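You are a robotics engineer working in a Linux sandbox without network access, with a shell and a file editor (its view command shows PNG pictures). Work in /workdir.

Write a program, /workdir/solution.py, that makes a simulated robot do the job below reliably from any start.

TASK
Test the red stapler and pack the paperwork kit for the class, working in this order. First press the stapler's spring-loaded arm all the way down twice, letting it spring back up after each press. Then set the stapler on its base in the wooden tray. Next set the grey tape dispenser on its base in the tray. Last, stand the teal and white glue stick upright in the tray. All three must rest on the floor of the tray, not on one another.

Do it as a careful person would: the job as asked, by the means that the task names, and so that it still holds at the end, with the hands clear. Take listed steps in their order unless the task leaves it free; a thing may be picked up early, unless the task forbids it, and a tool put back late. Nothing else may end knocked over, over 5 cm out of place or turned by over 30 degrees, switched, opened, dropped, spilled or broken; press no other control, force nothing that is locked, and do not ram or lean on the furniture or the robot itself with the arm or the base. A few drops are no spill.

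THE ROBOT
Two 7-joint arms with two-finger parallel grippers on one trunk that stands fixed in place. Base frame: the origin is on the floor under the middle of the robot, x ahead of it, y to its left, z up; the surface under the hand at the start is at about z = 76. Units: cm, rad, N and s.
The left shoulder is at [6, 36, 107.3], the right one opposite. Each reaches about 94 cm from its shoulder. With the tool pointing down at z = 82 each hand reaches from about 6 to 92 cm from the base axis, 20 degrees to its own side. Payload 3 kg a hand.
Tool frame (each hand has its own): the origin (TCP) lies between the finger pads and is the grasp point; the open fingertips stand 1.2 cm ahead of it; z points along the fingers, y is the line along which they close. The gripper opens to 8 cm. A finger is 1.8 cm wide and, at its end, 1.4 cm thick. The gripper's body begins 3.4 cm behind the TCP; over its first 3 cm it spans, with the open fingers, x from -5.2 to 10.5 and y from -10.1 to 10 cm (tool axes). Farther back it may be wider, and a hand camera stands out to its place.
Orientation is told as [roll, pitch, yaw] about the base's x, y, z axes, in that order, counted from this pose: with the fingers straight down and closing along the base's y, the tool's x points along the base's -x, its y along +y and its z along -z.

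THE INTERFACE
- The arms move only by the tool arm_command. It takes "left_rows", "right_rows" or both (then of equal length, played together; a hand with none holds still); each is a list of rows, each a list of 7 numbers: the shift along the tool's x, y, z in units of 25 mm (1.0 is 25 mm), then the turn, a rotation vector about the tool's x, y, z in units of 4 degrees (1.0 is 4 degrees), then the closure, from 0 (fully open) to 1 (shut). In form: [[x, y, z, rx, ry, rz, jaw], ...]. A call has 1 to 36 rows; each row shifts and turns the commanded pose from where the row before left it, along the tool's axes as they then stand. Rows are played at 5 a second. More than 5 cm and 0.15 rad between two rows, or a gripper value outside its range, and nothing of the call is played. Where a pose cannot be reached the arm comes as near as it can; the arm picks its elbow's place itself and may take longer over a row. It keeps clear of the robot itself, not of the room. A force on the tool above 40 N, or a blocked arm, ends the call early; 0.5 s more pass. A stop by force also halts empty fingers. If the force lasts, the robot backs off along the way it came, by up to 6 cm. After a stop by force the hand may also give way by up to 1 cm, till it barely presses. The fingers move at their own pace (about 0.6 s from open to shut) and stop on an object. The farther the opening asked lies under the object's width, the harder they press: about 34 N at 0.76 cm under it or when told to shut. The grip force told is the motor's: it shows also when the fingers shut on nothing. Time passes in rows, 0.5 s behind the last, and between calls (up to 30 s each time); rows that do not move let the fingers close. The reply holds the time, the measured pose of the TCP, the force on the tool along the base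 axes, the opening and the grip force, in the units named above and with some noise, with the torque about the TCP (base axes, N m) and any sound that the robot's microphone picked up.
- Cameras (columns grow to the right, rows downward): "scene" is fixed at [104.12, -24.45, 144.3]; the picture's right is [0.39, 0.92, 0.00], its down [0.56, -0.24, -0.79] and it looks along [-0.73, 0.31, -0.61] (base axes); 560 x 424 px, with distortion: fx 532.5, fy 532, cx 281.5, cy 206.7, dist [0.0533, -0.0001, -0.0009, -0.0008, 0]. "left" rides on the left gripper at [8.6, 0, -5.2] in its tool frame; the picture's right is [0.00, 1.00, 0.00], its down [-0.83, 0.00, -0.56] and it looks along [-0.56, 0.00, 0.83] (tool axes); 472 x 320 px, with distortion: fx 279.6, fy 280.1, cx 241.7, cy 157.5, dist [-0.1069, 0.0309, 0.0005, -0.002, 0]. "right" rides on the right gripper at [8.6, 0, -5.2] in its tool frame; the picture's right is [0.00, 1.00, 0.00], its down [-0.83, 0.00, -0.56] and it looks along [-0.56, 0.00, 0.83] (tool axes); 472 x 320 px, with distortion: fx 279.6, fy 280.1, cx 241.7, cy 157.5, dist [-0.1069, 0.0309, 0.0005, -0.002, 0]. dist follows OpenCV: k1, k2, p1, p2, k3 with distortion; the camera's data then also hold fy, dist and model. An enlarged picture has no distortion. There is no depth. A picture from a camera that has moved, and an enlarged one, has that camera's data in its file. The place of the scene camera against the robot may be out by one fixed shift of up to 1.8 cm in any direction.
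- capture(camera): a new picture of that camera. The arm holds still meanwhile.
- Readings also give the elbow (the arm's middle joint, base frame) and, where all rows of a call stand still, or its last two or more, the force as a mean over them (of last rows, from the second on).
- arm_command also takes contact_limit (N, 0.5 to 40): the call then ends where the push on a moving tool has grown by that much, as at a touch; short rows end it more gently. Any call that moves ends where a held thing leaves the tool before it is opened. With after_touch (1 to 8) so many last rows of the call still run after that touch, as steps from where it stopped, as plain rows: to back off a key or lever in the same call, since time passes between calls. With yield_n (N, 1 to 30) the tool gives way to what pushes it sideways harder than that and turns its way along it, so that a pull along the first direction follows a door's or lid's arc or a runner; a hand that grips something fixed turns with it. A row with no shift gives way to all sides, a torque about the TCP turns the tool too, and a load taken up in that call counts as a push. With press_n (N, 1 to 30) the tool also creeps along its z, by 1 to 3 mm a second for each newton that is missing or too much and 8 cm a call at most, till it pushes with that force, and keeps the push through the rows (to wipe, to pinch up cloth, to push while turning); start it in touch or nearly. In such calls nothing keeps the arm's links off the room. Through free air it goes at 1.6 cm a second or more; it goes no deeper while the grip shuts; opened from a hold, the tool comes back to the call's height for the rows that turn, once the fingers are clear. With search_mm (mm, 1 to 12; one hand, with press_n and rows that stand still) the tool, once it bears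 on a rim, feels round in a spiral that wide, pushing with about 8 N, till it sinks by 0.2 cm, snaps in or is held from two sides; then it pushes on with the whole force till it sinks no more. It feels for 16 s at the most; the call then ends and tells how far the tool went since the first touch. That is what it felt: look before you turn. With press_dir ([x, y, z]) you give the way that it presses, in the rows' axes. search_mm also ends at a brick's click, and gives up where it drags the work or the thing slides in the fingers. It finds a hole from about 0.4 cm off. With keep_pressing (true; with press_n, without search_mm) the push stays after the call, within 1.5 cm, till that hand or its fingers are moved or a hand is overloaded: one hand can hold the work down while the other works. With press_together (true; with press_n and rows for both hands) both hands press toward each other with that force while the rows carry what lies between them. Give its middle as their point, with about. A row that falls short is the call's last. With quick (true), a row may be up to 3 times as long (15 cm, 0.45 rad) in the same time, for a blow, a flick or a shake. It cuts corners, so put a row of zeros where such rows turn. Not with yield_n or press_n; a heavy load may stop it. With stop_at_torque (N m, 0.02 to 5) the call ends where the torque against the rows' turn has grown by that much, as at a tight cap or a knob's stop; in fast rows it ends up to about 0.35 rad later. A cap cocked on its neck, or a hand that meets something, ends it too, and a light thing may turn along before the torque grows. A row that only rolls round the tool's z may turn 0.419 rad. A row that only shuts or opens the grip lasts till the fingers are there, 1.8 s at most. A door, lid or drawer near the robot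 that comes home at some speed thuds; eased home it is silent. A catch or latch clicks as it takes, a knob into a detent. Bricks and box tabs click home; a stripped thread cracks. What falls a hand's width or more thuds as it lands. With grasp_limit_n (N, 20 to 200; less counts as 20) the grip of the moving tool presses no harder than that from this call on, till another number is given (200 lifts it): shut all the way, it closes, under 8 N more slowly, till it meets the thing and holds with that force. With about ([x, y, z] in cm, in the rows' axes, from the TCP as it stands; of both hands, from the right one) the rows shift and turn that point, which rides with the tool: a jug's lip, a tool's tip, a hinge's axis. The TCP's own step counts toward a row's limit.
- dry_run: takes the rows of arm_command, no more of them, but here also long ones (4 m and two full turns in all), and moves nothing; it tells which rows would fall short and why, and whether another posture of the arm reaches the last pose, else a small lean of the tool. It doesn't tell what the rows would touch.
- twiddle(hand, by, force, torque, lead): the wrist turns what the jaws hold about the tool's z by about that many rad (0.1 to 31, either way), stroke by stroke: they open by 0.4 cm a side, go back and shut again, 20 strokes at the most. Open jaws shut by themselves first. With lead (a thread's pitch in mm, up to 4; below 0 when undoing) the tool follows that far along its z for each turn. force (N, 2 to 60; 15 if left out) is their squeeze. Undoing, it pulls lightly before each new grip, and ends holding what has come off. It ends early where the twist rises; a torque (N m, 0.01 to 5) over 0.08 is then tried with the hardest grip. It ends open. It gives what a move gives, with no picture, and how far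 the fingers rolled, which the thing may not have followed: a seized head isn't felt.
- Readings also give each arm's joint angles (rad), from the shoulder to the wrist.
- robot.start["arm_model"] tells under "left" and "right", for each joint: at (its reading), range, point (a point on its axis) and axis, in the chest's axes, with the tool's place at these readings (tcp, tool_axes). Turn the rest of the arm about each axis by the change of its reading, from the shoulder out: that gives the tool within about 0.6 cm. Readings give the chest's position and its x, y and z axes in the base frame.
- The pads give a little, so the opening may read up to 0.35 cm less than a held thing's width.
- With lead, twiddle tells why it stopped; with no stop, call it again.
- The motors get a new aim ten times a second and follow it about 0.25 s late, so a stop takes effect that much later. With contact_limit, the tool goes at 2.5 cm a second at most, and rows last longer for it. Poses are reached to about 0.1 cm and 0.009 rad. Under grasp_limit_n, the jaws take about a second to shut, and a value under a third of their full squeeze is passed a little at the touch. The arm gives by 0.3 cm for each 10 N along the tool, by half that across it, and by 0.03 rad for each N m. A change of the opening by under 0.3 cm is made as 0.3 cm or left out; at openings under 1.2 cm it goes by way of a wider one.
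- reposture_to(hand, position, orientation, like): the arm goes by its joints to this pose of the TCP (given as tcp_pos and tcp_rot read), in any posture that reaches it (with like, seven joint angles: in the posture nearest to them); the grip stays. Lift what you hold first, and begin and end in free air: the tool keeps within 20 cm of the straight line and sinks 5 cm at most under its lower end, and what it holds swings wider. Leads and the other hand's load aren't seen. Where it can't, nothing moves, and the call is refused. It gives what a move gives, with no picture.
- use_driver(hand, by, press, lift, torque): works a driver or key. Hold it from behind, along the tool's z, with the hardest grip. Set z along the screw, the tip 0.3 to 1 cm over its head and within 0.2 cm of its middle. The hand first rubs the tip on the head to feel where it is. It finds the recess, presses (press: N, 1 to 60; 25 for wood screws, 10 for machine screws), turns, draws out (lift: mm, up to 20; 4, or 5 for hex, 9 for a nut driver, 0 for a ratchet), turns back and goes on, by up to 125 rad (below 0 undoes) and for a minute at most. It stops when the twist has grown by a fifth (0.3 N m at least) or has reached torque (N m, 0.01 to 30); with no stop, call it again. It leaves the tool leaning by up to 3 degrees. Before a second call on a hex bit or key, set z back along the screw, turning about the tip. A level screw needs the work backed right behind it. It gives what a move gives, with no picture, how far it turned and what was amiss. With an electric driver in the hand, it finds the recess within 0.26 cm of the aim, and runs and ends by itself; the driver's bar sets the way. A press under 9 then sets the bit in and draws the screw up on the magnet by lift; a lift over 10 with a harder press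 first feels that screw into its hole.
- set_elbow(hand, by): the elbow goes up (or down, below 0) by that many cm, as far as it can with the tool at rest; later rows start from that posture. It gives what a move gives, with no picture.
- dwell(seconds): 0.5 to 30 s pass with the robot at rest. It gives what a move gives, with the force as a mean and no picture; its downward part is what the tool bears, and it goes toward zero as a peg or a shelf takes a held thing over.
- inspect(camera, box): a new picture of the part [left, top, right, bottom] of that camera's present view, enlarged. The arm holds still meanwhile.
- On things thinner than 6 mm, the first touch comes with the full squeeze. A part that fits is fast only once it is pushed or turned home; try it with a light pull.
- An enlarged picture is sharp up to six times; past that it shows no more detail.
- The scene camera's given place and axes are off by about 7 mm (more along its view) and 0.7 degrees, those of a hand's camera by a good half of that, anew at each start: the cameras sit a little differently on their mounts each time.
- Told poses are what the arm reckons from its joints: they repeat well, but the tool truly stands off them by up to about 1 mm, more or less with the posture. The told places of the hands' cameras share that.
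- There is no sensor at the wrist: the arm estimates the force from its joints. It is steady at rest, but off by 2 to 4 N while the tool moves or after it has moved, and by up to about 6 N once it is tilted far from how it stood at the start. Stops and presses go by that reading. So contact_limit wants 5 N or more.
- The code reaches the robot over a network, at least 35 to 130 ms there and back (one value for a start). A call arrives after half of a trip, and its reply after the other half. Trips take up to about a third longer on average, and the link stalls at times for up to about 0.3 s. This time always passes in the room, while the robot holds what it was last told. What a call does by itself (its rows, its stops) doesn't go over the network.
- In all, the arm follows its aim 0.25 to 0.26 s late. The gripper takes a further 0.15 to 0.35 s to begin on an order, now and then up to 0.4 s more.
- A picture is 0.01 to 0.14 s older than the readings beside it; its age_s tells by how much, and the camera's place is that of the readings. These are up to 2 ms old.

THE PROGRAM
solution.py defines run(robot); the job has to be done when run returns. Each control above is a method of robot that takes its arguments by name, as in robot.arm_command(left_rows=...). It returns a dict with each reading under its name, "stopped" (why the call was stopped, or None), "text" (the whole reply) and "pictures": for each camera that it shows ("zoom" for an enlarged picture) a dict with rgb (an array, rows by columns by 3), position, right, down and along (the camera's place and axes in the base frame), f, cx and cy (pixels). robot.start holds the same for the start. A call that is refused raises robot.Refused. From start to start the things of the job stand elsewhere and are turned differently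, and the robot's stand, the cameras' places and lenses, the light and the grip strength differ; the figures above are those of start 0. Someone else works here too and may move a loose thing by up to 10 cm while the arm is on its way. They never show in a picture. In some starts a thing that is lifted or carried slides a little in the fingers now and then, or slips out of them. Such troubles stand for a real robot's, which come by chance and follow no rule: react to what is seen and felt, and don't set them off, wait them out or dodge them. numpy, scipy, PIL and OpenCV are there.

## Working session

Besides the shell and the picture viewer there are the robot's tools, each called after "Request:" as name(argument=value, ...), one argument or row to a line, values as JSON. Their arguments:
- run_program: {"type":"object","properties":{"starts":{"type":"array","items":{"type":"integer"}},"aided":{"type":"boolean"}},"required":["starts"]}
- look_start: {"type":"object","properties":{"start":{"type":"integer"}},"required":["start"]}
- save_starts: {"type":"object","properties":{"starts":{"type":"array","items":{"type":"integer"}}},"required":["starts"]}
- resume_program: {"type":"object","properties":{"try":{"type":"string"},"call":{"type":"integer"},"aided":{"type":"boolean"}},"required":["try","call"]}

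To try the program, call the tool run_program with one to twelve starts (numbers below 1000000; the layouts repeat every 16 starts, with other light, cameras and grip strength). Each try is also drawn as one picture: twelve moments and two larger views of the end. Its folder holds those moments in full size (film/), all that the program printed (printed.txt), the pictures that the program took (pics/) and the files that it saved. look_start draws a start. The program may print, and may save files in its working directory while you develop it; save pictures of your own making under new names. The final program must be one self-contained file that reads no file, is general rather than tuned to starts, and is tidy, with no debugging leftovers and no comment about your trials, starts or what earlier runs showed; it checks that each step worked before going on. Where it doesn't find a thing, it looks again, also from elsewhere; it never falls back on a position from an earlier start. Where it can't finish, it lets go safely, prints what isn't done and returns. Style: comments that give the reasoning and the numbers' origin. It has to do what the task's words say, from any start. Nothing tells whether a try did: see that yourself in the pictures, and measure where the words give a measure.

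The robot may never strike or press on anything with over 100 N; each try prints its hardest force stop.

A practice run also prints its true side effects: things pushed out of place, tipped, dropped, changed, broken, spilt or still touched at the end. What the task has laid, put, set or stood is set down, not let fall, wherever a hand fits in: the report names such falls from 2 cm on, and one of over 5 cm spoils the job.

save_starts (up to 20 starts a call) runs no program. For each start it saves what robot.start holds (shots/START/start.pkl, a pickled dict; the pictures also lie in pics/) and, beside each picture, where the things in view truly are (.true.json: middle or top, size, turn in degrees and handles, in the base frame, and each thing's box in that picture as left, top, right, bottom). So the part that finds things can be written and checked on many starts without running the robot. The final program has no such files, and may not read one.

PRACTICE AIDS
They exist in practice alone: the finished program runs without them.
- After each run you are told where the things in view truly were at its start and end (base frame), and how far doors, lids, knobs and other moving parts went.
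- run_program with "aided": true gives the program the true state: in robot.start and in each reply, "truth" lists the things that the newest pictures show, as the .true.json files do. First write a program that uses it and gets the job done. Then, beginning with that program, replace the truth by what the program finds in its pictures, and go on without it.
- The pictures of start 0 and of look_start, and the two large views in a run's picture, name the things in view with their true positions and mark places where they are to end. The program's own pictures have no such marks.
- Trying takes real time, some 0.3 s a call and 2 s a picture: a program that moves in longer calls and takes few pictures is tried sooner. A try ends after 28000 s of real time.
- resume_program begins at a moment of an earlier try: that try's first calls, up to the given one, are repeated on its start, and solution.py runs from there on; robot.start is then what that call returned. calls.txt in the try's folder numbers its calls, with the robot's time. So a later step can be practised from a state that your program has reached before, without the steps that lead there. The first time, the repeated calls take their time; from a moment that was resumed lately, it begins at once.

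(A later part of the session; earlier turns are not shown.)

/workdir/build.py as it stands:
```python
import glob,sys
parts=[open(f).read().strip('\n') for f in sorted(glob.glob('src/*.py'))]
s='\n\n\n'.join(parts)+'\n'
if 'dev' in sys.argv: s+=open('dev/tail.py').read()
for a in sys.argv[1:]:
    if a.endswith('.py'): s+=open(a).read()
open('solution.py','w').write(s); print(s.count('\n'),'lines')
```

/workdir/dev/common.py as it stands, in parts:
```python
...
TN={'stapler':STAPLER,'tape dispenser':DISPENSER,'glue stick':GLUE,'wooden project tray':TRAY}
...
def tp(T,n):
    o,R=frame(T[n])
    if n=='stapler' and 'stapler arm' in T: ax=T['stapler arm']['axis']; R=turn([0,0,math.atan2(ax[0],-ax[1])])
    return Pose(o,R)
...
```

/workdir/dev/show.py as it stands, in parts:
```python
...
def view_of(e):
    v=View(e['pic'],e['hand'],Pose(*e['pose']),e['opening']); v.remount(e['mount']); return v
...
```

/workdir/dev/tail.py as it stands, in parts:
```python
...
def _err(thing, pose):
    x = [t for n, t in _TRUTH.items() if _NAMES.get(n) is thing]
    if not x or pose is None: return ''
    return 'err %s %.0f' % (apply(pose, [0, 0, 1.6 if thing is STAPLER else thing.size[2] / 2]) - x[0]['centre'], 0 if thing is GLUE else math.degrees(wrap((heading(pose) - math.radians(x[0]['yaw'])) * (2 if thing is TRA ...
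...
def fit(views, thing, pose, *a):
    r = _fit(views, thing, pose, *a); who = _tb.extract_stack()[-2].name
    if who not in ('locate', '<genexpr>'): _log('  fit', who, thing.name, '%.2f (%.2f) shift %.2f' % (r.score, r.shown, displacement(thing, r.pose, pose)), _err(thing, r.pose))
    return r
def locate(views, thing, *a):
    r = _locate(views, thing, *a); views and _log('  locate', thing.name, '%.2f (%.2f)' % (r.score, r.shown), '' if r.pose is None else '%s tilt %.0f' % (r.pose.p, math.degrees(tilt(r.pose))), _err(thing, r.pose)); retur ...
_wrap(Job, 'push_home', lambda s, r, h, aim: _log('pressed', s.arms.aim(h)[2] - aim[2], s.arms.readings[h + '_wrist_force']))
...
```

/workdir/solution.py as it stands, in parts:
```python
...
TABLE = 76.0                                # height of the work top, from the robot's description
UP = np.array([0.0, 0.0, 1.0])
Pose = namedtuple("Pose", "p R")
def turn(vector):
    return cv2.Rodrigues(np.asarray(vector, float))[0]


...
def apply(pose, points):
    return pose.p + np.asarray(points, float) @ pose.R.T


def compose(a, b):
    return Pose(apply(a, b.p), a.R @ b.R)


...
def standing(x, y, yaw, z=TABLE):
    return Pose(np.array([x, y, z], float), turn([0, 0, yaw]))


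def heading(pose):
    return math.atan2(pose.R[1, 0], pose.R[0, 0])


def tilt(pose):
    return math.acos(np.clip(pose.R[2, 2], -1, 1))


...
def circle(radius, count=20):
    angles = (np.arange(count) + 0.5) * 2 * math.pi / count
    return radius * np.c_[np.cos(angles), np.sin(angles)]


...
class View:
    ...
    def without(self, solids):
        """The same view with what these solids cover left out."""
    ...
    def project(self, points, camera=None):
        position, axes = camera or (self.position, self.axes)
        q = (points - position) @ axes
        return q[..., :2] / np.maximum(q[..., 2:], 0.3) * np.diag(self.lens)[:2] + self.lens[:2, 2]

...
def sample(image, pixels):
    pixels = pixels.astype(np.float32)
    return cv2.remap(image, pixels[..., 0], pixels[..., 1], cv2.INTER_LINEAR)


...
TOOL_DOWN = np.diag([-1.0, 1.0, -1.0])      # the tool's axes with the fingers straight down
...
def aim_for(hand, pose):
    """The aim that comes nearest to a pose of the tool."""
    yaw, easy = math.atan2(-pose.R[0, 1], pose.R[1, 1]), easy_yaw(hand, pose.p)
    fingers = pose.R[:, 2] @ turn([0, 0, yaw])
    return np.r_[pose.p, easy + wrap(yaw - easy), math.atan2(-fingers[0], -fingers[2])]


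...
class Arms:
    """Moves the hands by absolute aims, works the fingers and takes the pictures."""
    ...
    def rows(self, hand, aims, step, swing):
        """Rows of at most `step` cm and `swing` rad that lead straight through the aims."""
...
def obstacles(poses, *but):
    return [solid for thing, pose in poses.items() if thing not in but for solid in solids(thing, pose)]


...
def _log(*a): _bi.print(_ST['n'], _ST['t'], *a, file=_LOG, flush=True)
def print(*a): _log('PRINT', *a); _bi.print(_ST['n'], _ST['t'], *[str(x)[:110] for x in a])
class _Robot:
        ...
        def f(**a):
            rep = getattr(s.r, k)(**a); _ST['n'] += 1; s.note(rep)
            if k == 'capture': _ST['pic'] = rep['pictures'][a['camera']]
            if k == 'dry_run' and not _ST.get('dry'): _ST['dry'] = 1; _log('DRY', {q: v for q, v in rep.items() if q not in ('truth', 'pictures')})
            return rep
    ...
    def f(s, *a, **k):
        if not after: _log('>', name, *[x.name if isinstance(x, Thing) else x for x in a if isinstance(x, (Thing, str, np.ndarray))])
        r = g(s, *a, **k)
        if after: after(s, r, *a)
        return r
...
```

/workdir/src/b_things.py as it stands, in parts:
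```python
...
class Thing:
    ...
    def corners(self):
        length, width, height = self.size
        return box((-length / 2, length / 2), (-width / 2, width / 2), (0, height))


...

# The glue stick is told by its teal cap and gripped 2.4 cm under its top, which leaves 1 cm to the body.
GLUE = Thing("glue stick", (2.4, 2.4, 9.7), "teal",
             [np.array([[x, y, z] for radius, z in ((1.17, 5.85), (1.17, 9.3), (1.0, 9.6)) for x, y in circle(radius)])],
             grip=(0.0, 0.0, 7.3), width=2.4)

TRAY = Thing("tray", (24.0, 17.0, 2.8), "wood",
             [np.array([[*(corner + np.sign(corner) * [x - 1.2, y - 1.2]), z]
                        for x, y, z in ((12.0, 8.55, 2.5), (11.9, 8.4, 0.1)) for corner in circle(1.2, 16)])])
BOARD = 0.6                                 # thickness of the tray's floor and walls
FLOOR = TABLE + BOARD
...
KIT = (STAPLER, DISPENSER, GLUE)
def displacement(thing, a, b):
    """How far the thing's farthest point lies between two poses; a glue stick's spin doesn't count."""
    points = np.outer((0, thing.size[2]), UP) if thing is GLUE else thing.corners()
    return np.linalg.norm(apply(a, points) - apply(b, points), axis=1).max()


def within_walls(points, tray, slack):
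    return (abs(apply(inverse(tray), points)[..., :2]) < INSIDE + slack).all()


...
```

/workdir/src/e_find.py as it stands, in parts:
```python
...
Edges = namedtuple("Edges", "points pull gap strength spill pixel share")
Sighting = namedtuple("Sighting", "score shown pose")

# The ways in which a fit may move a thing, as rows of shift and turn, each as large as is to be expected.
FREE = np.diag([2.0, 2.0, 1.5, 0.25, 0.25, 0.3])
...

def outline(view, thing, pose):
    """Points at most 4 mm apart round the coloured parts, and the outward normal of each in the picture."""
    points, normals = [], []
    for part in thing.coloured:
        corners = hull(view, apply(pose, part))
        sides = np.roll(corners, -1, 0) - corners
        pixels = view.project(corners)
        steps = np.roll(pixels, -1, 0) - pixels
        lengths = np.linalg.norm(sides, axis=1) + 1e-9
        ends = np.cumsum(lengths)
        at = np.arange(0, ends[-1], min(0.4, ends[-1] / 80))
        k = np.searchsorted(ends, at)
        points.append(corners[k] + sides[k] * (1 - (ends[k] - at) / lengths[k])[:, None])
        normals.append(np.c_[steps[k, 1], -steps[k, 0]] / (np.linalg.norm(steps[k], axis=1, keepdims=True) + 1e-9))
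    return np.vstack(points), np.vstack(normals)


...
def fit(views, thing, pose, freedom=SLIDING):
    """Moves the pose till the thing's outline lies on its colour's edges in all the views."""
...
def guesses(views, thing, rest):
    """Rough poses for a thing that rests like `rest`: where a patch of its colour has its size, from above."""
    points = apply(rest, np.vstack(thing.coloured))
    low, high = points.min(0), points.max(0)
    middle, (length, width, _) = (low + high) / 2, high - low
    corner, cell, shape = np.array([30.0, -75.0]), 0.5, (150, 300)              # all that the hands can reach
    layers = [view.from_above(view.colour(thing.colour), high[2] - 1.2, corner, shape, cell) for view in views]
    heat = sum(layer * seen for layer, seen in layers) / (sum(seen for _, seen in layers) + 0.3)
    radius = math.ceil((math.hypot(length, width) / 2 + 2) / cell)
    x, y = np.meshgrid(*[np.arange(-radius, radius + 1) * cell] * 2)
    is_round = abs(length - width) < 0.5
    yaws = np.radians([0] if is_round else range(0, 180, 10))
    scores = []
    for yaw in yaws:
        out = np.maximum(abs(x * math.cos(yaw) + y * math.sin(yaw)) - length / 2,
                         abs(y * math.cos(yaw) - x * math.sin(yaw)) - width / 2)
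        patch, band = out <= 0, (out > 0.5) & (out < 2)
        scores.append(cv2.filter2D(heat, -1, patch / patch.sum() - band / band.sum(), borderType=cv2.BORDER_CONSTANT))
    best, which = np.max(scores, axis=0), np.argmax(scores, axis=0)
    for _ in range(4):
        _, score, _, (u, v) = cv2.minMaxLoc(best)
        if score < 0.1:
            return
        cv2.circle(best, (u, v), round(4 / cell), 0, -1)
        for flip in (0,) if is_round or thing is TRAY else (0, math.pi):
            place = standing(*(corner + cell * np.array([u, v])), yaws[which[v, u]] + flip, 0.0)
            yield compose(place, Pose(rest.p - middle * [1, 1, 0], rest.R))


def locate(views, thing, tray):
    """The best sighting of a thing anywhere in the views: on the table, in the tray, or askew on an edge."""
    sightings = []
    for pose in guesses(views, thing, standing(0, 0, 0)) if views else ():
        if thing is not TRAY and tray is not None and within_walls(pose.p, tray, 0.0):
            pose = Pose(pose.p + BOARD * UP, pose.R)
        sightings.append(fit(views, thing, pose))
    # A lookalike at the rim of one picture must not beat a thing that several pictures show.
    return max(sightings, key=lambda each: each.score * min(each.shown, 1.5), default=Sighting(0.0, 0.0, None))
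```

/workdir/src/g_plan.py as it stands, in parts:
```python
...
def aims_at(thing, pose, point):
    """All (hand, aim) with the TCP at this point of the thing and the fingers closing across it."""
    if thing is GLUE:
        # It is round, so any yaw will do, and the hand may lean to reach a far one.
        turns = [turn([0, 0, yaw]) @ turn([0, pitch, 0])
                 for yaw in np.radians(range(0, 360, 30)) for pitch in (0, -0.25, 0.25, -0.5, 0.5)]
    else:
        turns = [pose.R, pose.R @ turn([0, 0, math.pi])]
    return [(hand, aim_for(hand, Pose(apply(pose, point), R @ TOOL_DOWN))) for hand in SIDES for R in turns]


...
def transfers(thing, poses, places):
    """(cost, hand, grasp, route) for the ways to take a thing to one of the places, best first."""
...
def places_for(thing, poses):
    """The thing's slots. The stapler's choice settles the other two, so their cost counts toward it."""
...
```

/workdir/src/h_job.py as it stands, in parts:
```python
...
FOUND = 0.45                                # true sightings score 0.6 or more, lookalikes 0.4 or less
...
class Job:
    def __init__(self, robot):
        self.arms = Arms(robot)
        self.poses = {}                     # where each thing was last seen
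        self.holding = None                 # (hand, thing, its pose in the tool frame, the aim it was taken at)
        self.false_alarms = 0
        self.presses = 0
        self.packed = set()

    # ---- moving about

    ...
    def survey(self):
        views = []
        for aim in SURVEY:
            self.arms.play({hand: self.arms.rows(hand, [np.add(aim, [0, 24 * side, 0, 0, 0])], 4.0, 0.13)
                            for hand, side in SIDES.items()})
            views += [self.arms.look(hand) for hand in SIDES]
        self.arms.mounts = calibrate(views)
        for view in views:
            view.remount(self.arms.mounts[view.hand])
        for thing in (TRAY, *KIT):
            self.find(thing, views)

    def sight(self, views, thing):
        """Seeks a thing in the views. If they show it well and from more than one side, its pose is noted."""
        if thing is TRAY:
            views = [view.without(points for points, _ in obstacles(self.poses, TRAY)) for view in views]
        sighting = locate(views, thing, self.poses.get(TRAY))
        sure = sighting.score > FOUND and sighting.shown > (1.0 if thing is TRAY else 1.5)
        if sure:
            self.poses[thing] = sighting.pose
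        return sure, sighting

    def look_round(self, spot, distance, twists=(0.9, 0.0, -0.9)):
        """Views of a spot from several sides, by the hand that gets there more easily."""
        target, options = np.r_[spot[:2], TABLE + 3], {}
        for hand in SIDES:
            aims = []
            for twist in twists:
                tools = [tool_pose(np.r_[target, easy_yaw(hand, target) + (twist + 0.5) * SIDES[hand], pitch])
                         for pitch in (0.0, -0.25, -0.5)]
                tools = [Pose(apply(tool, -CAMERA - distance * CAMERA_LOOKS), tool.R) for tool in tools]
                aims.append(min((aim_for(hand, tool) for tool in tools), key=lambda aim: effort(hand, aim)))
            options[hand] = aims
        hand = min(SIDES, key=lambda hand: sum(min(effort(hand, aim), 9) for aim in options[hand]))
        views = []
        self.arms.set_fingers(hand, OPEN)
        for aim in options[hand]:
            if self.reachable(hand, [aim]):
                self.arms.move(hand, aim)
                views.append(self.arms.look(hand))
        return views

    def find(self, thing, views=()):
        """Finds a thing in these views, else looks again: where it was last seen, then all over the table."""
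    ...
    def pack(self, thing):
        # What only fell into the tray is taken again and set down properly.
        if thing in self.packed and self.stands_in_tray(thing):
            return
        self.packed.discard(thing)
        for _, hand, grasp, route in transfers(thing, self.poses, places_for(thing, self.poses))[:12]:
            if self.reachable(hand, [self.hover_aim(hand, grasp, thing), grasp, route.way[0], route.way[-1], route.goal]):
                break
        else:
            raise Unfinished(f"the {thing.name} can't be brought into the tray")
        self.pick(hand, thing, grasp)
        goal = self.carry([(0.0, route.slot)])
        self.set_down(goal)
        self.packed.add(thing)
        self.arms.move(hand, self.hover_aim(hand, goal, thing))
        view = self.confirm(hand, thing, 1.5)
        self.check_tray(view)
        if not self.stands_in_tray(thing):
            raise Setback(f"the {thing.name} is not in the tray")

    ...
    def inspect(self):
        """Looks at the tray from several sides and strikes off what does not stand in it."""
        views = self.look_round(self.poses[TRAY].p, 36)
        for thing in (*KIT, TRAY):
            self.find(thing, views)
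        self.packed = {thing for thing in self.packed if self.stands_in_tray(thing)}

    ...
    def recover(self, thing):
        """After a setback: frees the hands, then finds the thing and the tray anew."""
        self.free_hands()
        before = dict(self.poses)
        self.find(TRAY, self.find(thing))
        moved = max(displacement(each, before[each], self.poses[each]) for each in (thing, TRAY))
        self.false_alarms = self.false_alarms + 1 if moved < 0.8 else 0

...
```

View /workdir/pics/m.png

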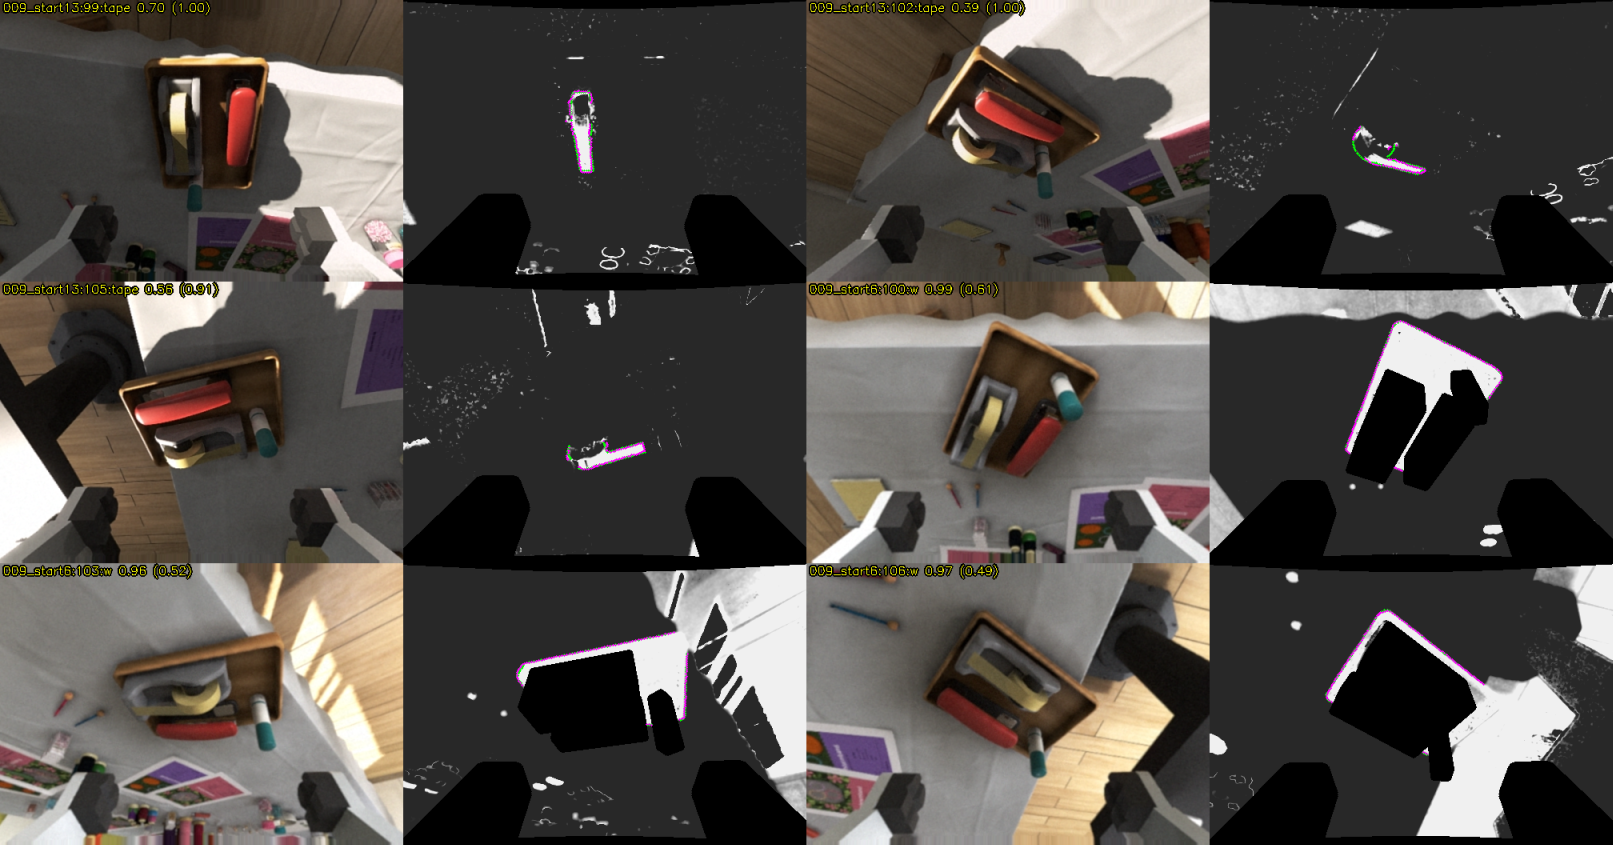

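```bash
cd /workdir && python3 - <<'E'
p='src/b_things.py'; s=open(p).read()
a=s.index('# The glue stick is told by'); b=s.index('TRAY = Thing(')
s=s[:a]+'''# The glue stick is told by its teal cap and gripped 2.4 cm under its top, which leaves 1 cm to the body.
CAP, BARREL = (np.array([[x, y, z] for radius, z in rings for x, y in circle(radius)])
               for rings in (((1.17, 5.85), (1.17, 9.3), (1.0, 9.6)), ((1.13, 0.0), (1.13, 5.85))))
GLUE = Thing("glue stick", (2.4, 2.4, 9.7), "teal", [CAP], [BARREL], grip=(0.0, 0.0, 7.3), width=2.4)
LYING = Pose((TABLE + 1.17) * UP, turn([0, math.pi / 2, 0]))        # fallen over, with the cap toward x

'''+s[b:]
s=s.replace('''def within_walls(''','''def is_lying(pose):
    return tilt(pose) > 1.0


def within_walls(''')
open(p,'w').write(s)

p='src/e_find.py'; s=open(p).read()
s=s.replace('''def outline(view, thing, pose):
    """Points at most 4 mm apart round the coloured parts, and the outward normal of each in the picture."""
    points, normals = [], []
    for part in thing.coloured:''','''def outline(view, parts, pose):
    """Points at most 4 mm apart round the parts, and the outward normal of each in the picture."""
    points, normals = [], []
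    for part in parts:''').replace('outline(view, thing, pose)','outline(view, thing.coloured, pose)')
s=s.replace('''cv2.circle(best, (u, v), round(4 / cell), 0, -1)''','''cv2.circle(best, (u, v), round(max(4, 0.7 * width) / cell), 0, -1)''')
a=s.index('def locate(')
s=s[:a]+'''def barrel_contrast(views, pose):
    """How much brighter it is inside than outside the outline of the glue stick's white barrel."""
    steps = []
    for view in views:
        points, normals = outline(view, [BARREL], pose)
        across = view.project(points)[:, None] + normals[:, None] * np.array([[-3.0], [3.0]])
        inner, outer = sample(np.log(view.rgb.min(2) + 8), across).T
        steps += list(np.clip(inner - outer, -0.4, 0.4) * sample(view.valid, across).min(1))
    return np.mean(steps)


def locate(views, thing, poses):
    """The best sighting of a thing anywhere in the views: on the table, in the tray, fallen or askew."""
    def merit(sighting):
        # A lookalike at the rim of one picture must not beat a thing that several pictures show.
        return sighting.score * min(sighting.shown, 1.5)

    starts = [pose for rest in [standing(0, 0, 0)] + [LYING] * (thing is GLUE) for pose in guesses(views, thing, rest)]
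    if thing is TRAY:
        packed = [apply(poses[other], other.corners()) for other in KIT if other in poses]
        views = [view.without(packed) for view in views]
    else:
        starts = [Pose(pose.p + BOARD * UP * within_walls(pose.p, poses[TRAY], 0.0), pose.R) for pose in starts]
    if thing in poses and (thing is TRAY or (tilt(poses[thing]) < 0.01 and poses[thing].p[2] < FLOOR + 0.01)):
        starts.append(poses[thing])
    sightings = sorted((fit(views, thing, pose) for pose in starts), key=merit, reverse=True)
    if not sightings:
        return Sighting(0.0, 0.0, None)
    best = sightings[0]
    if thing is not TRAY:
        # What has slipped may have come to rest on the tray's rim; that must fit clearly better to count.
        lifted = [Pose(each.pose.p + height * UP, each.pose.R) for each in sightings[:3] for height in (0.0, 1.8)]
        askew = max((fit(views, thing, fit(views, thing, pose, FREE).pose, FREE) for pose in lifted), key=merit)
        if merit(askew) > merit(best) + 0.2 and displacement(thing, askew.pose, best.pose) > 1.2:
            best = askew
    if thing is GLUE and is_lying(best.pose):
        # The cap looks alike from both ends, so the barrel must tell which way round it lies.
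        reverse = compose(best.pose, Pose((CAP[:, 2].min() + CAP[:, 2].max()) * UP, turn([math.pi, 0, 0])))
        best = best._replace(pose=max((best.pose, reverse), key=lambda pose: barrel_contrast(views, pose)))
    return best
'''
open(p,'w').write(s)

p='src/g_plan.py'; s=open(p).read()
s=s.replace('''    if thing is GLUE:
        # It is round, so any yaw will do, and the hand may lean to reach a far one.
''','''    target = apply(pose, point)
    if thing is GLUE and is_lying(pose):
        # Standing it up takes a quarter turn, so the hand leans toward the foot as far as its body allows:
        # 40 degrees with the camera on top, 23 with the camera below. The fingertips stay off the table.
        yaw = math.atan2(pose.R[1, 2], pose.R[0, 2])
        turns = [turn([0, 0, yaw]) @ turn([0, 0.7, 0]), turn([0, 0, yaw + math.pi]) @ turn([0, -0.4, 0])]
        target = target + 0.55 * UP
    elif thing is GLUE:
        # It is round, so any yaw will do, and the hand may lean to reach a far one.
''').replace("aim_for(hand, Pose(apply(pose, point), R @ TOOL_DOWN))","aim_for(hand, Pose(target, R @ TOOL_DOWN))")
open(p,'w').write(s)

p='src/h_job.py'; s=open(p).read()
a=s.index('    def sight(self'); b=s.index('    def look_round(')
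s=s[:a]+'''    def sight(self, views, thing):
        """Seeks a thing in the views. If they show it well and from more than one side, its pose is noted."""
        sighting = locate(views, thing, self.poses) if views else Sighting(0.0, 0.0, None)
        if sighting.shown < (1.0 if thing is TRAY else 1.5):
            return False, sighting
        # No lookalike will lie just where the thing was, so less is asked there.
        unmoved = thing in self.poses and displacement(thing, sighting.pose, self.poses[thing]) < 1.0
        if sighting.score < FOUND - 0.15 * unmoved:
            return False, sighting
        self.poses[thing] = sighting.pose
        return True, sighting

'''+s[b:]
s=s.replace('''        for thing in (*KIT, TRAY):
            self.find(thing, views)
        self.packed''','''        for thing in (*self.packed, TRAY):
            self.find(thing, views)
        self.packed''')
s=s.replace('''        self.find(TRAY, self.find(thing))
''','''        self.find(thing)
        self.inspect()
''')
s=s.replace('''        if sure:
            return views
        last =''','''        if sure:
            return
        last =''').replace('''                if sure:
                    return views
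''','''                if sure:
                    return
''')
s=s.replace('''        self.packed.discard(thing)
        for _, hand, grasp, route in transfers(thing, self.poses, places_for(thing, self.poses))[:12]:''','''        self.packed.discard(thing)
        places = places_for(thing, self.poses)
        if is_lying(self.poses[thing]):
            # The steeply leaning hand may not fit at the tray; the stick is then first stood on the table.
            places += [(3.0, spot) for spot in self.vacated]
        for _, hand, grasp, route in transfers(thing, self.poses, places)[:12]:''')
s=s.replace('''        self.packed = set()
''','''        self.packed = set()
        self.vacated = []                   # free spots on the table
''').replace('''            self.find(thing, views)

    def sight''','''            self.find(thing, views)
        self.vacated = [self.poses[thing] for thing in KIT]

    def sight''')
open(p,'w').write(s)
E
cat > dev/drop.py <<'E'


# ---- DEV ONLY: let a thing go on its way, once, to practise the recovery
_D = {'done': set()}
_play = Arms.play
def _dplay(s, rows, **o):
    job = _ST['job']
    if job.holding and not o and _tb.extract_stack()[-2].name == 'carry':
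        hand, thing, hold, grasp = job.holding
        if 'rng' not in _D: _D['rng'] = np.random.default_rng(int(s.robot.start['pictures']['left']['f'] * 1000))
        if thing.name in DROP and thing not in _D['done']:
            lo, hi = DROP[thing.name]; lim = _D.setdefault(thing, _D['rng'].uniform(lo, hi))
            own = rows[hand]; pose = s.pose(hand)
            for k, r in enumerate(own):
                pose = compose(pose, Pose(np.array(r[:3]) * 2.5, turn(np.radians(np.array(r[3:6]) * 4))))
                total = np.linalg.norm(_D['slot'][:2] - grasp[:2])
                if np.linalg.norm(pose.p[:2] - grasp[:2]) >= lim * total and pose.p[2] > grasp[2] + 3.5:
                    _D['done'].add(thing); _log('TEXT INJECT drop', thing.name, 'at %.2f' % lim, pose.p)
                    if k: _play(s, {hand: own[:k + 1]})
                    else: _play(s, {hand: own[:1]})
                    _play(s, {hand: [[0.0] * 6 + [max(0.0, 1 - (thing.width + 0.8) / 8)]] * 4})
                    return 'the held thing left the tool (injected)'
    return _play(s, rows, **o)
Arms.play = _dplay
_carry = Job.carry
def _dcarry(s, places): _D['slot'] = places[0][1].p; return _carry(s, places)
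Job.carry = _dcarry
E
echo "DROP = {'glue stick': (0.0, 0.45)}" > dev/d1.py
python3 build.py dev dev/drop.py dev/d1.py && python3 -c "import ast;ast.parse(open('solution.py').read())"
cat > dev/t14.py <<'E'
# re-run all multi-view sightings offline
from show import *
import time
for d in sys.argv[1:]:
    L=pickle.load(open(d+'/log.pkl','rb')); out=[]
    groups=[L[:6]]; cur=[]
    for e in L[6:]:
        if e['tag']=='look_round': cur.append(e)
        if len(cur)==3 or (cur and e['tag']!='look_round'): groups.append(cur); cur=[]
    mount={e['hand']:e['mount'] for e in L}
    for g in groups[:4]:
        V=[view_of({**e,'mount':mount[e['hand']]}) for e in g]; e=g[-1]
        P={t:Pose(*e['poses'][t.name]) for t in TN.values() if t.name in e['poses']} or {TRAY:tp(e['truth'],'wooden project tray')}
        o=[]
        for n,t in TN.items():
            t0=time.time(); s=locate(V,t,P if len(P)>1 or t is not TRAY else {})
            if s.pose is None: o.append(n[:2]+' none'); continue
            o.append('%s %.2f(%.1f) t%.0f e%.1f'%(n[:2],s.score,s.shown,np.degrees(tilt(s.pose)),np.linalg.norm(apply(s.pose,t.grip or (0,0,0))-apply(tp(e['truth'],n),t.grip or (0,0,0)))))
        print(d[-7:],e['n'],' | '.join(o))
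E
time python3 dev/t14.py runs/009_start{6,9,13,14,16,20}
```

```text
1326 lines
_start6 9 st 0.91(3.2) t0 e0.1 | ta 0.81(3.0) t0 e0.2 | gl 0.87(3.2) t0 e0.1 | wo 0.94(3.3) t0 e0.1
_start6 106 st 0.89(3.0) t0 e0.0 | ta 0.73(3.0) t0 e0.1 | gl 0.86(3.0) t0 e0.0 | wo 0.93(1.6) t0 e0.0
_start6 116 st 0.89(3.0) t0 e0.1 | ta 0.75(3.0) t0 e0.1 | gl 0.86(3.0) t0 e0.0 | wo 0.95(1.6) t0 e0.0
_start6 127 st 0.85(2.8) t0 e0.1 | ta 0.68(2.4) t0 e0.2 | gl 0.92(3.0) t0 e0.1 | wo 0.98(1.4) t0 e0.1
_start9 9 st 0.93(3.1) t0 e0.1 | ta 0.71(2.9) t0 e0.2 | gl 0.87(3.5) t0 e0.1 | wo 0.93(4.1) t0 e0.0
_start9 105 st 0.87(3.0) t0 e0.1 | ta 0.83(3.0) t0 e0.2 | gl 0.92(3.0) t0 e0.2 | wo 0.94(1.8) t0 e0.2
_start9 115 st 0.87(3.0) t0 e0.1 | ta 0.82(3.0) t0 e0.3 | gl 0.92(3.0) t0 e0.2 | wo 0.95(1.8) t0 e0.2
_start9 125 st 0.89(3.0) t0 e0.1 | ta 0.75(3.0) t0 e0.3 | gl 0.91(3.0) t0 e0.2 | wo 0.97(1.7) t0 e0.3
start13 9 st 0.83(3.1) t0 e0.2 | ta 0.78(3.8) t0 e0.2 | gl 0.86(3.2) t0 e0.1 | wo 0.79(3.4) t0 e0.1
start13 105 st 0.87(3.0) t0 e0.2 | ta 0.50(2.9) t0 e0.4 | gl 0.88(3.0) t0 e0.1 | wo 0.92(1.9) t0 e0.1
start14 9 st 0.87(3.0) t0 e0.0 | ta 0.74(3.4) t0 e0.2 | gl 0.89(2.9) t0 e0.2 | wo 0.76(3.0) t0 e0.0
start14 27 st 0.89(3.0) t0 e0.0 | ta 0.10(0.7) t0 e73.0 | gl 0.41(0.4) t90 e63.1 | wo 0.91(2.0) t0 e0.2
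start14 125 st 0.89(3.0) t0 e0.0 | ta 0.78(3.0) t0 e0.1 | gl 0.89(3.0) t0 e0.0 | wo 0.93(1.7) t0 e0.1
start14 135 st 0.91(3.0) t0 e0.0 | ta 0.77(3.0) t0 e0.1 | gl 0.89(3.0) t0 e0.0 | wo 0.94(1.7) t0 e0.1
start16 9 st 0.91(3.2) t0 e0.1 | ta 0.77(3.0) t0 e0.1 | gl 0.94(4.3) t0 e0.2 | wo 0.87(2.9) t0 e0.1
start16 72 st 0.90(1.2) t0 e0.2 | ta 0.74(3.0) t0 e0.1 | gl 0.58(0.5) t90 e27.8 | wo 0.91(1.1) t0 e0.2
start16 83 st 0.93(3.0) t0 e0.0 | ta 0.81(1.8) t0 e0.3 | gl 0.93(3.0) t0 e0.0 | wo 0.91(2.3) t0 e0.0
start16 144 st 0.83(3.0) t0 e0.1 | ta 0.78(3.0) t0 e0.2 | gl 0.92(3.0) t0 e0.1 | wo 0.91(1.8) t0 e0.1
start20 9 st 0.91(3.1) t0 e0.1 | ta 0.70(3.0) t0 e0.2 | gl 0.90(3.6) t0 e0.2 | wo 0.90(2.8) t0 e0.1
start20 27 st 0.88(3.0) t0 e0.1 | ta 0.14(1.0) t0 e54.6 | gl 0.96(2.5) t0 e0.2 | wo 0.95(0.7) t0 e0.1
start20 37 st 0.94(0.7) t0 e0.2 | ta 0.44(2.4) t0 e0.2 | gl 0.94(1.0) t82 e41.2 | wo 0.91(2.8) t0 e0.1
start20 132 st 0.85(3.0) t0 e0.1 | ta 0.61(3.0) t0 e0.0 | gl 0.86(3.0) t0 e0.1 | wo 0.90(1.9) t0 e0.1
real	0m58.745s
user	0m58.448s
sys	0m0.361s
```

```bash
cd /workdir && python3 - <<'E'
p='src/e_find.py'; s=open(p).read()
a=s.index('def locate(')
s=s[:a]+'''def merit(sighting):
    """A lookalike at the rim of one picture must not beat a thing that several pictures show."""
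    return sighting.score * min(sighting.shown / 1.5, 1.0)


def supported(pose, tray):
    """The pose on the table, or raised onto the tray's floor if it lies within the walls."""
    return Pose(pose.p + BOARD * UP * within_walls(pose.p, tray, 0.0), pose.R)


def locate(views, thing, poses):
    """The best sighting of a thing anywhere in the views, given the poses last known."""
    starts = list(guesses(views, thing, standing(0, 0, 0)))
    if thing in poses:
        starts.append(standing(*poses[thing].p[:2], heading(poses[thing])))
    if thing is TRAY:
        views = [view.without(points for points, _ in obstacles(poses, TRAY)) for view in views]
    else:
        starts = [supported(pose, poses[TRAY]) for pose in starts]
    sightings = sorted((fit(views, thing, pose) for pose in starts), key=merit, reverse=True)
    if thing is TRAY or thing not in poses or merit(sightings[0]) > 0.8:
        return sightings[0] if sightings else NOTHING
    return locate_fallen(views, thing, poses, sightings)


def locate_fallen(views, thing, poses, sightings):
    """A thing that has slipped may lie on its side or rest askew on the tray's rim, not far from where it fell."""
    if thing is GLUE:
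        starts = [supported(pose, poses[TRAY]) for pose in guesses(views, thing, LYING)
                  if np.linalg.norm(pose.p - poses[thing].p) < 35]
        sightings = sorted(sightings + [fit(views, thing, pose) for pose in starts], key=merit, reverse=True)
    best = sightings[0]
    starts = [Pose(each.pose.p + lift * UP, each.pose.R) for each in sightings[:3] for lift in (0.0, 1.8)]
    askew = max((fit(views, thing, fit(views, thing, pose, FREE).pose, FREE) for pose in starts), key=merit)
    # More freedom always fits a little better, so it has to fit clearly better.
    if merit(askew) > merit(best) + 0.13 and displacement(thing, askew.pose, best.pose) > 1.2:
        best = askew
    if thing is GLUE and is_lying(best.pose):
        # The cap looks alike from both ends, so the barrel must tell which way round it lies.
        reverse = compose(best.pose, Pose((CAP[:, 2].min() + CAP[:, 2].max()) * UP, turn([math.pi, 0, 0])))
        best = best._replace(pose=max((best.pose, reverse), key=lambda pose: barrel_contrast(views, pose)))
    return best
'''
s=s.replace('''Sighting = namedtuple("Sighting", "score shown pose")
''','''Sighting = namedtuple("Sighting", "score shown pose")
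NOTHING = Sighting(0.0, 0.0, None)
''')
open(p,'w').write(s)
p='src/h_job.py'; s=open(p).read()
s=s.replace("if views else Sighting(0.0, 0.0, None)","if views else NOTHING")
open(p,'w').write(s)
p='dev/tail.py'; s=open(p).read()
s=s.replace("if who not in ('locate', '<genexpr>')","if who not in ('locate', 'locate_fallen', '<genexpr>', '<listcomp>')")
s=s.replace("views and _log('  locate', thing.name, '%.2f (%.2f)' % (r.score, r.shown), '' if r.pose is None else '%s tilt %.0f' % (r.pose.p, math.degrees(tilt(r.pose))), _err(thing, r.pose))","_log('  locate', thing.name, '%.2f (%.2f)' % (r.score, r.shown), '' if r.pose is None else '%s tilt %.0f up %s' % (r.pose.p, math.degrees(tilt(r.pose)), r.pose.R[:, 2]), _err(thing, r.pose))")
open(p,'w').write(s)
E
python3 build.py dev dev/drop.py dev/d1.py && python3 -c "import ast;ast.parse(open('solution.py').read())"; cat dev/geo.py | head -20
```

```text
1340 lines
import numpy as np, cv2, math
def proj(pic,P):
    P=np.asarray(P,float)-pic['position']
    z=P@pic['along']; x=P@pic['right']/z; y=P@pic['down']/z
    d=pic.get('dist')
    if d is not None:
        k1,k2,p1,p2,k3=d; r2=x*x+y*y; g=1+k1*r2+k2*r2*r2+k3*r2**3
        x,y=x*g+2*p1*x*y+p2*(r2+2*x*x), y*g+p1*(r2+2*y*y)+2*p2*x*y
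    return np.stack([pic['f']*x+pic['cx'],pic.get('fy',pic['f'])*y+pic['cy']],-1)
def ray(pic,uv):
    uv=np.asarray(uv,float).reshape(-1,1,2)
    K=np.array([[pic['f'],0,pic['cx']],[0,pic.get('fy',pic['f']),pic['cy']],[0,0,1]])
    d=pic.get('dist'); n=cv2.undistortPoints(uv,K,None if d is None else np.array(d,float)).reshape(-1,2)
    return n[:,:1]*pic['right']+n[:,1:]*pic['down']+pic['along']
def frame(t):
    a=math.radians(t['yaw']); c=np.array(t['centre'],float); c[2]=t['foot_top_z'][0]
    return c,np.array([[math.cos(a),-math.sin(a),0],[math.sin(a),math.cos(a),0],[0,0,1]])
def drawbox(im,pic,t,col=(0,255,0),s=1):
    c,R=frame(t); L,W,H=t['size']
    P=np.array([[x*L/2,y*W/2,z*H] for x in(-1,1) for y in(-1,1) for z in(0,1)])@R.T+c
```

Request:
run_program(
  starts=[7,12,13,15],
  aided=true,
)

```text
start 7: the program ran to its end; ended at 191 s after 147 calls; force stops 0; side effects: none; picture: runs/010_start7/film.png
truly, at the start (base frame, cm): stapler arm middle [53.5, 29.8, 80.1], turned to -0.0 degrees (shut 0.0, open 9.0); stapler middle [53.4, 29.9, 77.6], turned -62.0 degrees; tray top [53.7, 4.0, 76.6], turned 25.0 degrees; tape dispenser middle [44.9, -43.6, 79.7], turned -124.0 degrees; glue stick middle [61.7, -21.0, 80.8], turned 76.0 degrees; braided zip pull middle [72.4, -20.1, 76.4], turned 8.0 degrees; braided zip pull middle [72.4, -14.9, 76.4], turned -6.0 degrees; wooden project tray middle [53.7, 4.0, 77.4], turned 25.0 degrees; bead jar lid middle [69.0, 50.0, 84.4], turned -90.0 degrees; flip lid middle [81.8, -14.9, 80.9], turned to -0.0 degrees (shut 0.0, open 140.0); receipt pad middle [74.0, -40.0, 76.4], turned -90.0 degrees; flip lid middle [83.2, -14.8, 80.9], turned to -0.0 degrees (shut 0.0, open 140.0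); pale pink bead box middle [81.8, -15.0, 78.4], turned -85.0 degrees; bead jar middle [69.0, 50.0, 80.4], turned -90.0 degrees; flip lid middle [84.5, -14.6, 80.9], turned to -0.0 degrees (shut 0.0, open 140.0); silver bead box middle [83.2, -15.0, 78.4], turned -87.0 degrees
truly, at the end (base frame, cm): stapler arm middle [54.2, 9.3, 80.7], turned to -0.0 degrees (shut 0.0, open 9.0); stapler middle [54.3, 9.3, 78.2], turned -154.0 degrees; tray top [53.7, 4.0, 76.6], turned 25.0 degrees; tape dispenser middle [57.8, 1.8, 80.2], turned -154.0 degrees; glue stick middle [47.8, -3.4, 81.4], turned 6.0 degrees; bead jar lid middle [69.0, 50.0, 84.4], turned -90.0 degrees; bead jar lid middle [69.0, 59.0, 84.4], turned -90.0 degrees; bead jar middle [69.0, 50.0, 80.4], turned -90.0 degrees; bead jar middle [69.0, 59.0, 80.4], turned -90.0 degrees; receipt pad middle [74.0, -40.0, 76.4], turned -90.0 degrees
truly, parts that move: stapler arm turns from 0 (shut) to 9 (open) degrees: -0 at the start, -0 to 9 on the way, -0 at the end; flip lid turns from 0 (shut) to 140 (open) degrees: -0 at the start, -0 to -0 on the way, -0 at the end; flip lid turns from 0 (shut) to 140 (open) degrees: -0 at the start, -0 to -0 on the way, -0 at the end; flip lid turns from 0 (shut) to 140 (open) degrees: -0 at the start, -0 to -0 on the way, -0 at the end; flip lid turns from 0 (shut) to 140 (open) degrees: -0 at the start, -0 to -0 on the way, -0 at the end; flip lid turns from 0 (shut) to 140 (open) degrees: -0 at the start, -0 to -0 on the way, -0 at the end
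91 116.8 Setback: the held thing left the tool (injected)
147 190.7 Done: the stapler is tested and the kit is packed.

start 12: the program ran to its end; ended at 209 s after 173 calls; force stops 0; side effects: none; picture: runs/010_start12/film.png
truly, at the start (base frame, cm): stapler arm middle [55.4, 24.3, 80.1], turned to -0.0 degrees (shut 0.0, open 9.0); stapler middle [55.3, 24.3, 77.6], turned -6.0 degrees; tray top [50.9, 4.3, 76.6], turned -97.0 degrees; tape dispenser middle [57.4, -31.8, 79.6], turned 179.0 degrees; glue stick middle [70.7, 13.0, 80.8], turned 62.0 degrees; wooden project tray middle [50.9, 4.3, 77.4], turned -97.0 degrees; braided zip pull middle [72.4, -10.1, 76.4], turned 8.0 degrees; braided zip pull middle [72.4, -4.9, 76.4], turned -6.0 degrees; receipt pad middle [74.0, -30.0, 76.4], turned -90.0 degrees; flip lid middle [81.8, -4.9, 80.9], turned to -0.0 degrees (shut 0.0, open 140.0); flip lid middle [83.2, -4.8, 80.9], turned to -0.0 degrees (shut 0.0, open 140.0); flip lid middle [84.5, -4.6, 80.9], turned to -0.0 degrees (shut 0.0, open 140.0); pale pink bead box middle [81.8, -5.0, 78.4], turned -85.0 degrees; silver bead box middle [83.2, -5.0, 78.4], turned -87.0 degrees; flip lid middle [85.8, -4.7, 80.9], turned to -0.0 degrees (shut 0.0, open 140.0); peach bead box middle [84.5, -4.8, 78.4], turned -85.0 degrees
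truly, at the end (base frame, cm): stapler arm middle [45.8, 2.0, 80.7], turned to -0.0 degrees (shut 0.0, open 9.0); stapler middle [45.8, 2.1, 78.2], turned -97.0 degrees; tray top [50.9, 4.3, 76.6], turned -97.0 degrees; tape dispenser middle [54.3, 0.9, 80.2], turned -97.0 degrees; glue stick middle [50.0, 12.6, 81.4], turned 57.0 degrees; bead jar lid middle [69.0, 60.0, 84.4], turned -90.0 degrees; bead jar lid middle [69.0, 69.0, 84.4], turned -90.0 degrees; bead jar middle [69.0, 60.0, 80.4], turned -90.0 degrees; bead jar middle [69.0, 69.0, 80.4], turned -90.0 degrees
truly, parts that move: stapler arm turns from 0 (shut) to 9 (open) degrees: -0 at the start, -0 to 9 on the way, -0 at the end; flip lid turns from 0 (shut) to 140 (open) degrees: -0 at the start, -0 to -0 on the way, -0 at the end; flip lid turns from 0 (shut) to 140 (open) degrees: -0 at the start, -0 to -0 on the way, -0 at the end; flip lid turns from 0 (shut) to 140 (open) degrees: -0 at the start, -0 to -0 on the way, -0 at the end; flip lid turns from 0 (shut) to 140 (open) degrees: -0 at the start, -0 to -0 on the way, -0 at the end; flip lid turns from 0 (shut) to 140 (open) degrees: -0 at the start, -0 to -0 on the way, -0 at the end
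57 71.2 Setback: the tape dispenser is not where it was
120 147.5 Setback: the held thing left the tool (injected)
173 209.4 Done: the stapler is tested and the kit is packed.

start 13: the program ran to its end; ended at 193 s after 155 calls; force stops 0; side effects: none; picture: runs/010_start13/film.png
truly, at the start (base frame, cm): stapler arm middle [55.0, 31.0, 80.1], turned to -0.0 degrees (shut 0.0, open 9.0); stapler middle [54.9, 31.0, 77.6], turned -13.0 degrees; tray top [53.2, 12.0, 76.6], turned 9.0 degrees; tape dispenser middle [60.7, -17.1, 79.6], turned -174.0 degrees; glue stick middle [81.3, -2.2, 80.8], turned -29.0 degrees; braided zip pull middle [77.4, -15.1, 76.4], turned 8.0 degrees; braided zip pull middle [77.4, -9.9, 76.4], turned -6.0 degrees; flip lid middle [86.8, -9.9, 80.9], turned to -0.0 degrees (shut 0.0, open 140.0); flip lid middle [88.2, -9.8, 80.9], turned to -0.0 degrees (shut 0.0, open 140.0); flip lid middle [89.5, -9.6, 80.9], turned to -0.0 degrees (shut 0.0, open 140.0); pale pink bead box middle [86.8, -10.0, 78.4], turned -85.0 degrees; flip lid middle [90.8, -9.7, 80.9], turned to -0.0 degrees (shut 0.0, open 140.0); silver bead box middle [88.2, -10.0, 78.4], turned -87.0 degrees; pale pink bead box middle [90.9, -9.8, 78.4], turned -86.0 degrees; receipt pad middle [79.0, -35.0, 76.4], turned -90.0 degrees; bead jar lid middle [74.0, 55.0, 84.4], turned -90.0 degrees
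truly, at the end (base frame, cm): stapler arm middle [55.3, 17.4, 80.7], turned to -0.0 degrees (shut 0.0, open 9.0); stapler middle [55.2, 17.4, 78.2], turned 9.0 degrees; tray top [53.2, 12.0, 76.6], turned 9.0 degrees; tape dispenser middle [56.5, 8.7, 80.2], turned -172.0 degrees; glue stick middle [44.7, 12.9, 81.4], turned -2.0 degrees; bead jar lid middle [74.0, 55.0, 84.4], turned -90.0 degrees; bead jar middle [74.0, 55.0, 80.4], turned -90.0 degrees
truly, parts that move: stapler arm turns from 0 (shut) to 9 (open) degrees: -0 at the start, -0 to 9 on the way, -0 at the end; flip lid turns from 0 (shut) to 140 (open) degrees: -0 at the start, -0 to -0 on the way, -0 at the end; flip lid turns from 0 (shut) to 140 (open) degrees: -0 at the start, -0 to -0 on the way, -0 at the end; flip lid turns from 0 (shut) to 140 (open) degrees: -0 at the start, -0 to -0 on the way, -0 at the end; flip lid turns from 0 (shut) to 140 (open) degrees: -0 at the start, -0 to -0 on the way, -0 at the end; flip lid turns from 0 (shut) to 140 (open) degrees: -0 at the start, -0 to -0 on the way, -0 at the end
99 125.1 Setback: the held thing left the tool (injected)
155 192.5 Done: the stapler is tested and the kit is packed.

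start 15: the program ran to its end; ended at 221 s after 171 calls; force stops 0; side effects: none; picture: runs/010_start15/film.png
truly, at the start (base frame, cm): stapler arm middle [58.8, 25.9, 80.1], turned to -0.0 degrees (shut 0.0, open 9.0); stapler middle [58.7, 25.9, 77.6], turned 6.0 degrees; tray top [58.8, 2.5, 76.6], turned -105.0 degrees; tape dispenser middle [51.2, -29.8, 79.6], turned 59.0 degrees; glue stick middle [65.2, -19.5, 80.8], turned 11.0 degrees; braided zip pull middle [77.4, -20.1, 76.4], turned 8.0 degrees; braided zip pull middle [77.4, -14.9, 76.4], turned -6.0 degrees; receipt pad middle [79.0, -40.0, 76.4], turned -90.0 degrees; flip lid middle [86.8, -14.9, 80.9], turned to -0.0 degrees (shut 0.0, open 140.0); flip lid middle [88.2, -14.8, 80.9], turned to -0.0 degrees (shut 0.0, open 140.0); wooden project tray middle [58.8, 2.5, 77.4], turned -105.0 degrees; pale pink bead box middle [86.8, -15.0, 78.4], turned -85.0 degrees; bead jar lid middle [74.0, 50.0, 84.4], turned -90.0 degrees; flip lid middle [89.5, -14.6, 80.9], turned to -0.0 degrees (shut 0.0, open 140.0); silver bead box middle [88.2, -15.0, 78.4], turned -87.0 degrees; flip lid middle [90.8, -14.7, 80.9], turned to -0.0 degrees (shut 0.0, open 140.0)
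truly, at the end (base frame, cm): stapler arm middle [54.8, 6.4, 80.7], turned to -0.0 degrees (shut 0.0, open 9.0); stapler middle [54.8, 6.6, 78.2], turned -105.0 degrees; tray top [58.8, 2.5, 76.6], turned -104.0 degrees; tape dispenser middle [63.3, 3.8, 80.2], turned 75.0 degrees; glue stick middle [55.0, -4.9, 81.4], turned 15.0 degrees
truly, parts that move: stapler arm turns from 0 (shut) to 9 (open) degrees: -0 at the start, -0 to 9 on the way, -0 at the end; flip lid turns from 0 (shut) to 140 (open) degrees: -0 at the start, -0 to -0 on the way, -0 at the end; flip lid turns from 0 (shut) to 140 (open) degrees: -0 at the start, -0 to -0 on the way, -0 at the end; flip lid turns from 0 (shut) to 140 (open) degrees: -0 at the start, -0 to -0 on the way, -0 at the end; flip lid turns from 0 (shut) to 140 (open) degrees: -0 at the start, -0 to -0 on the way, -0 at the end; flip lid turns from 0 (shut) to 140 (open) degrees: -0 at the start, -0 to -0 on the way, -0 at the end
58 75.5 Setback: the tape dispenser is not where it was
117 150.1 Setback: the held thing left the tool (injected)
171 221.2 Done: the stapler is tested and the kit is packed.
```

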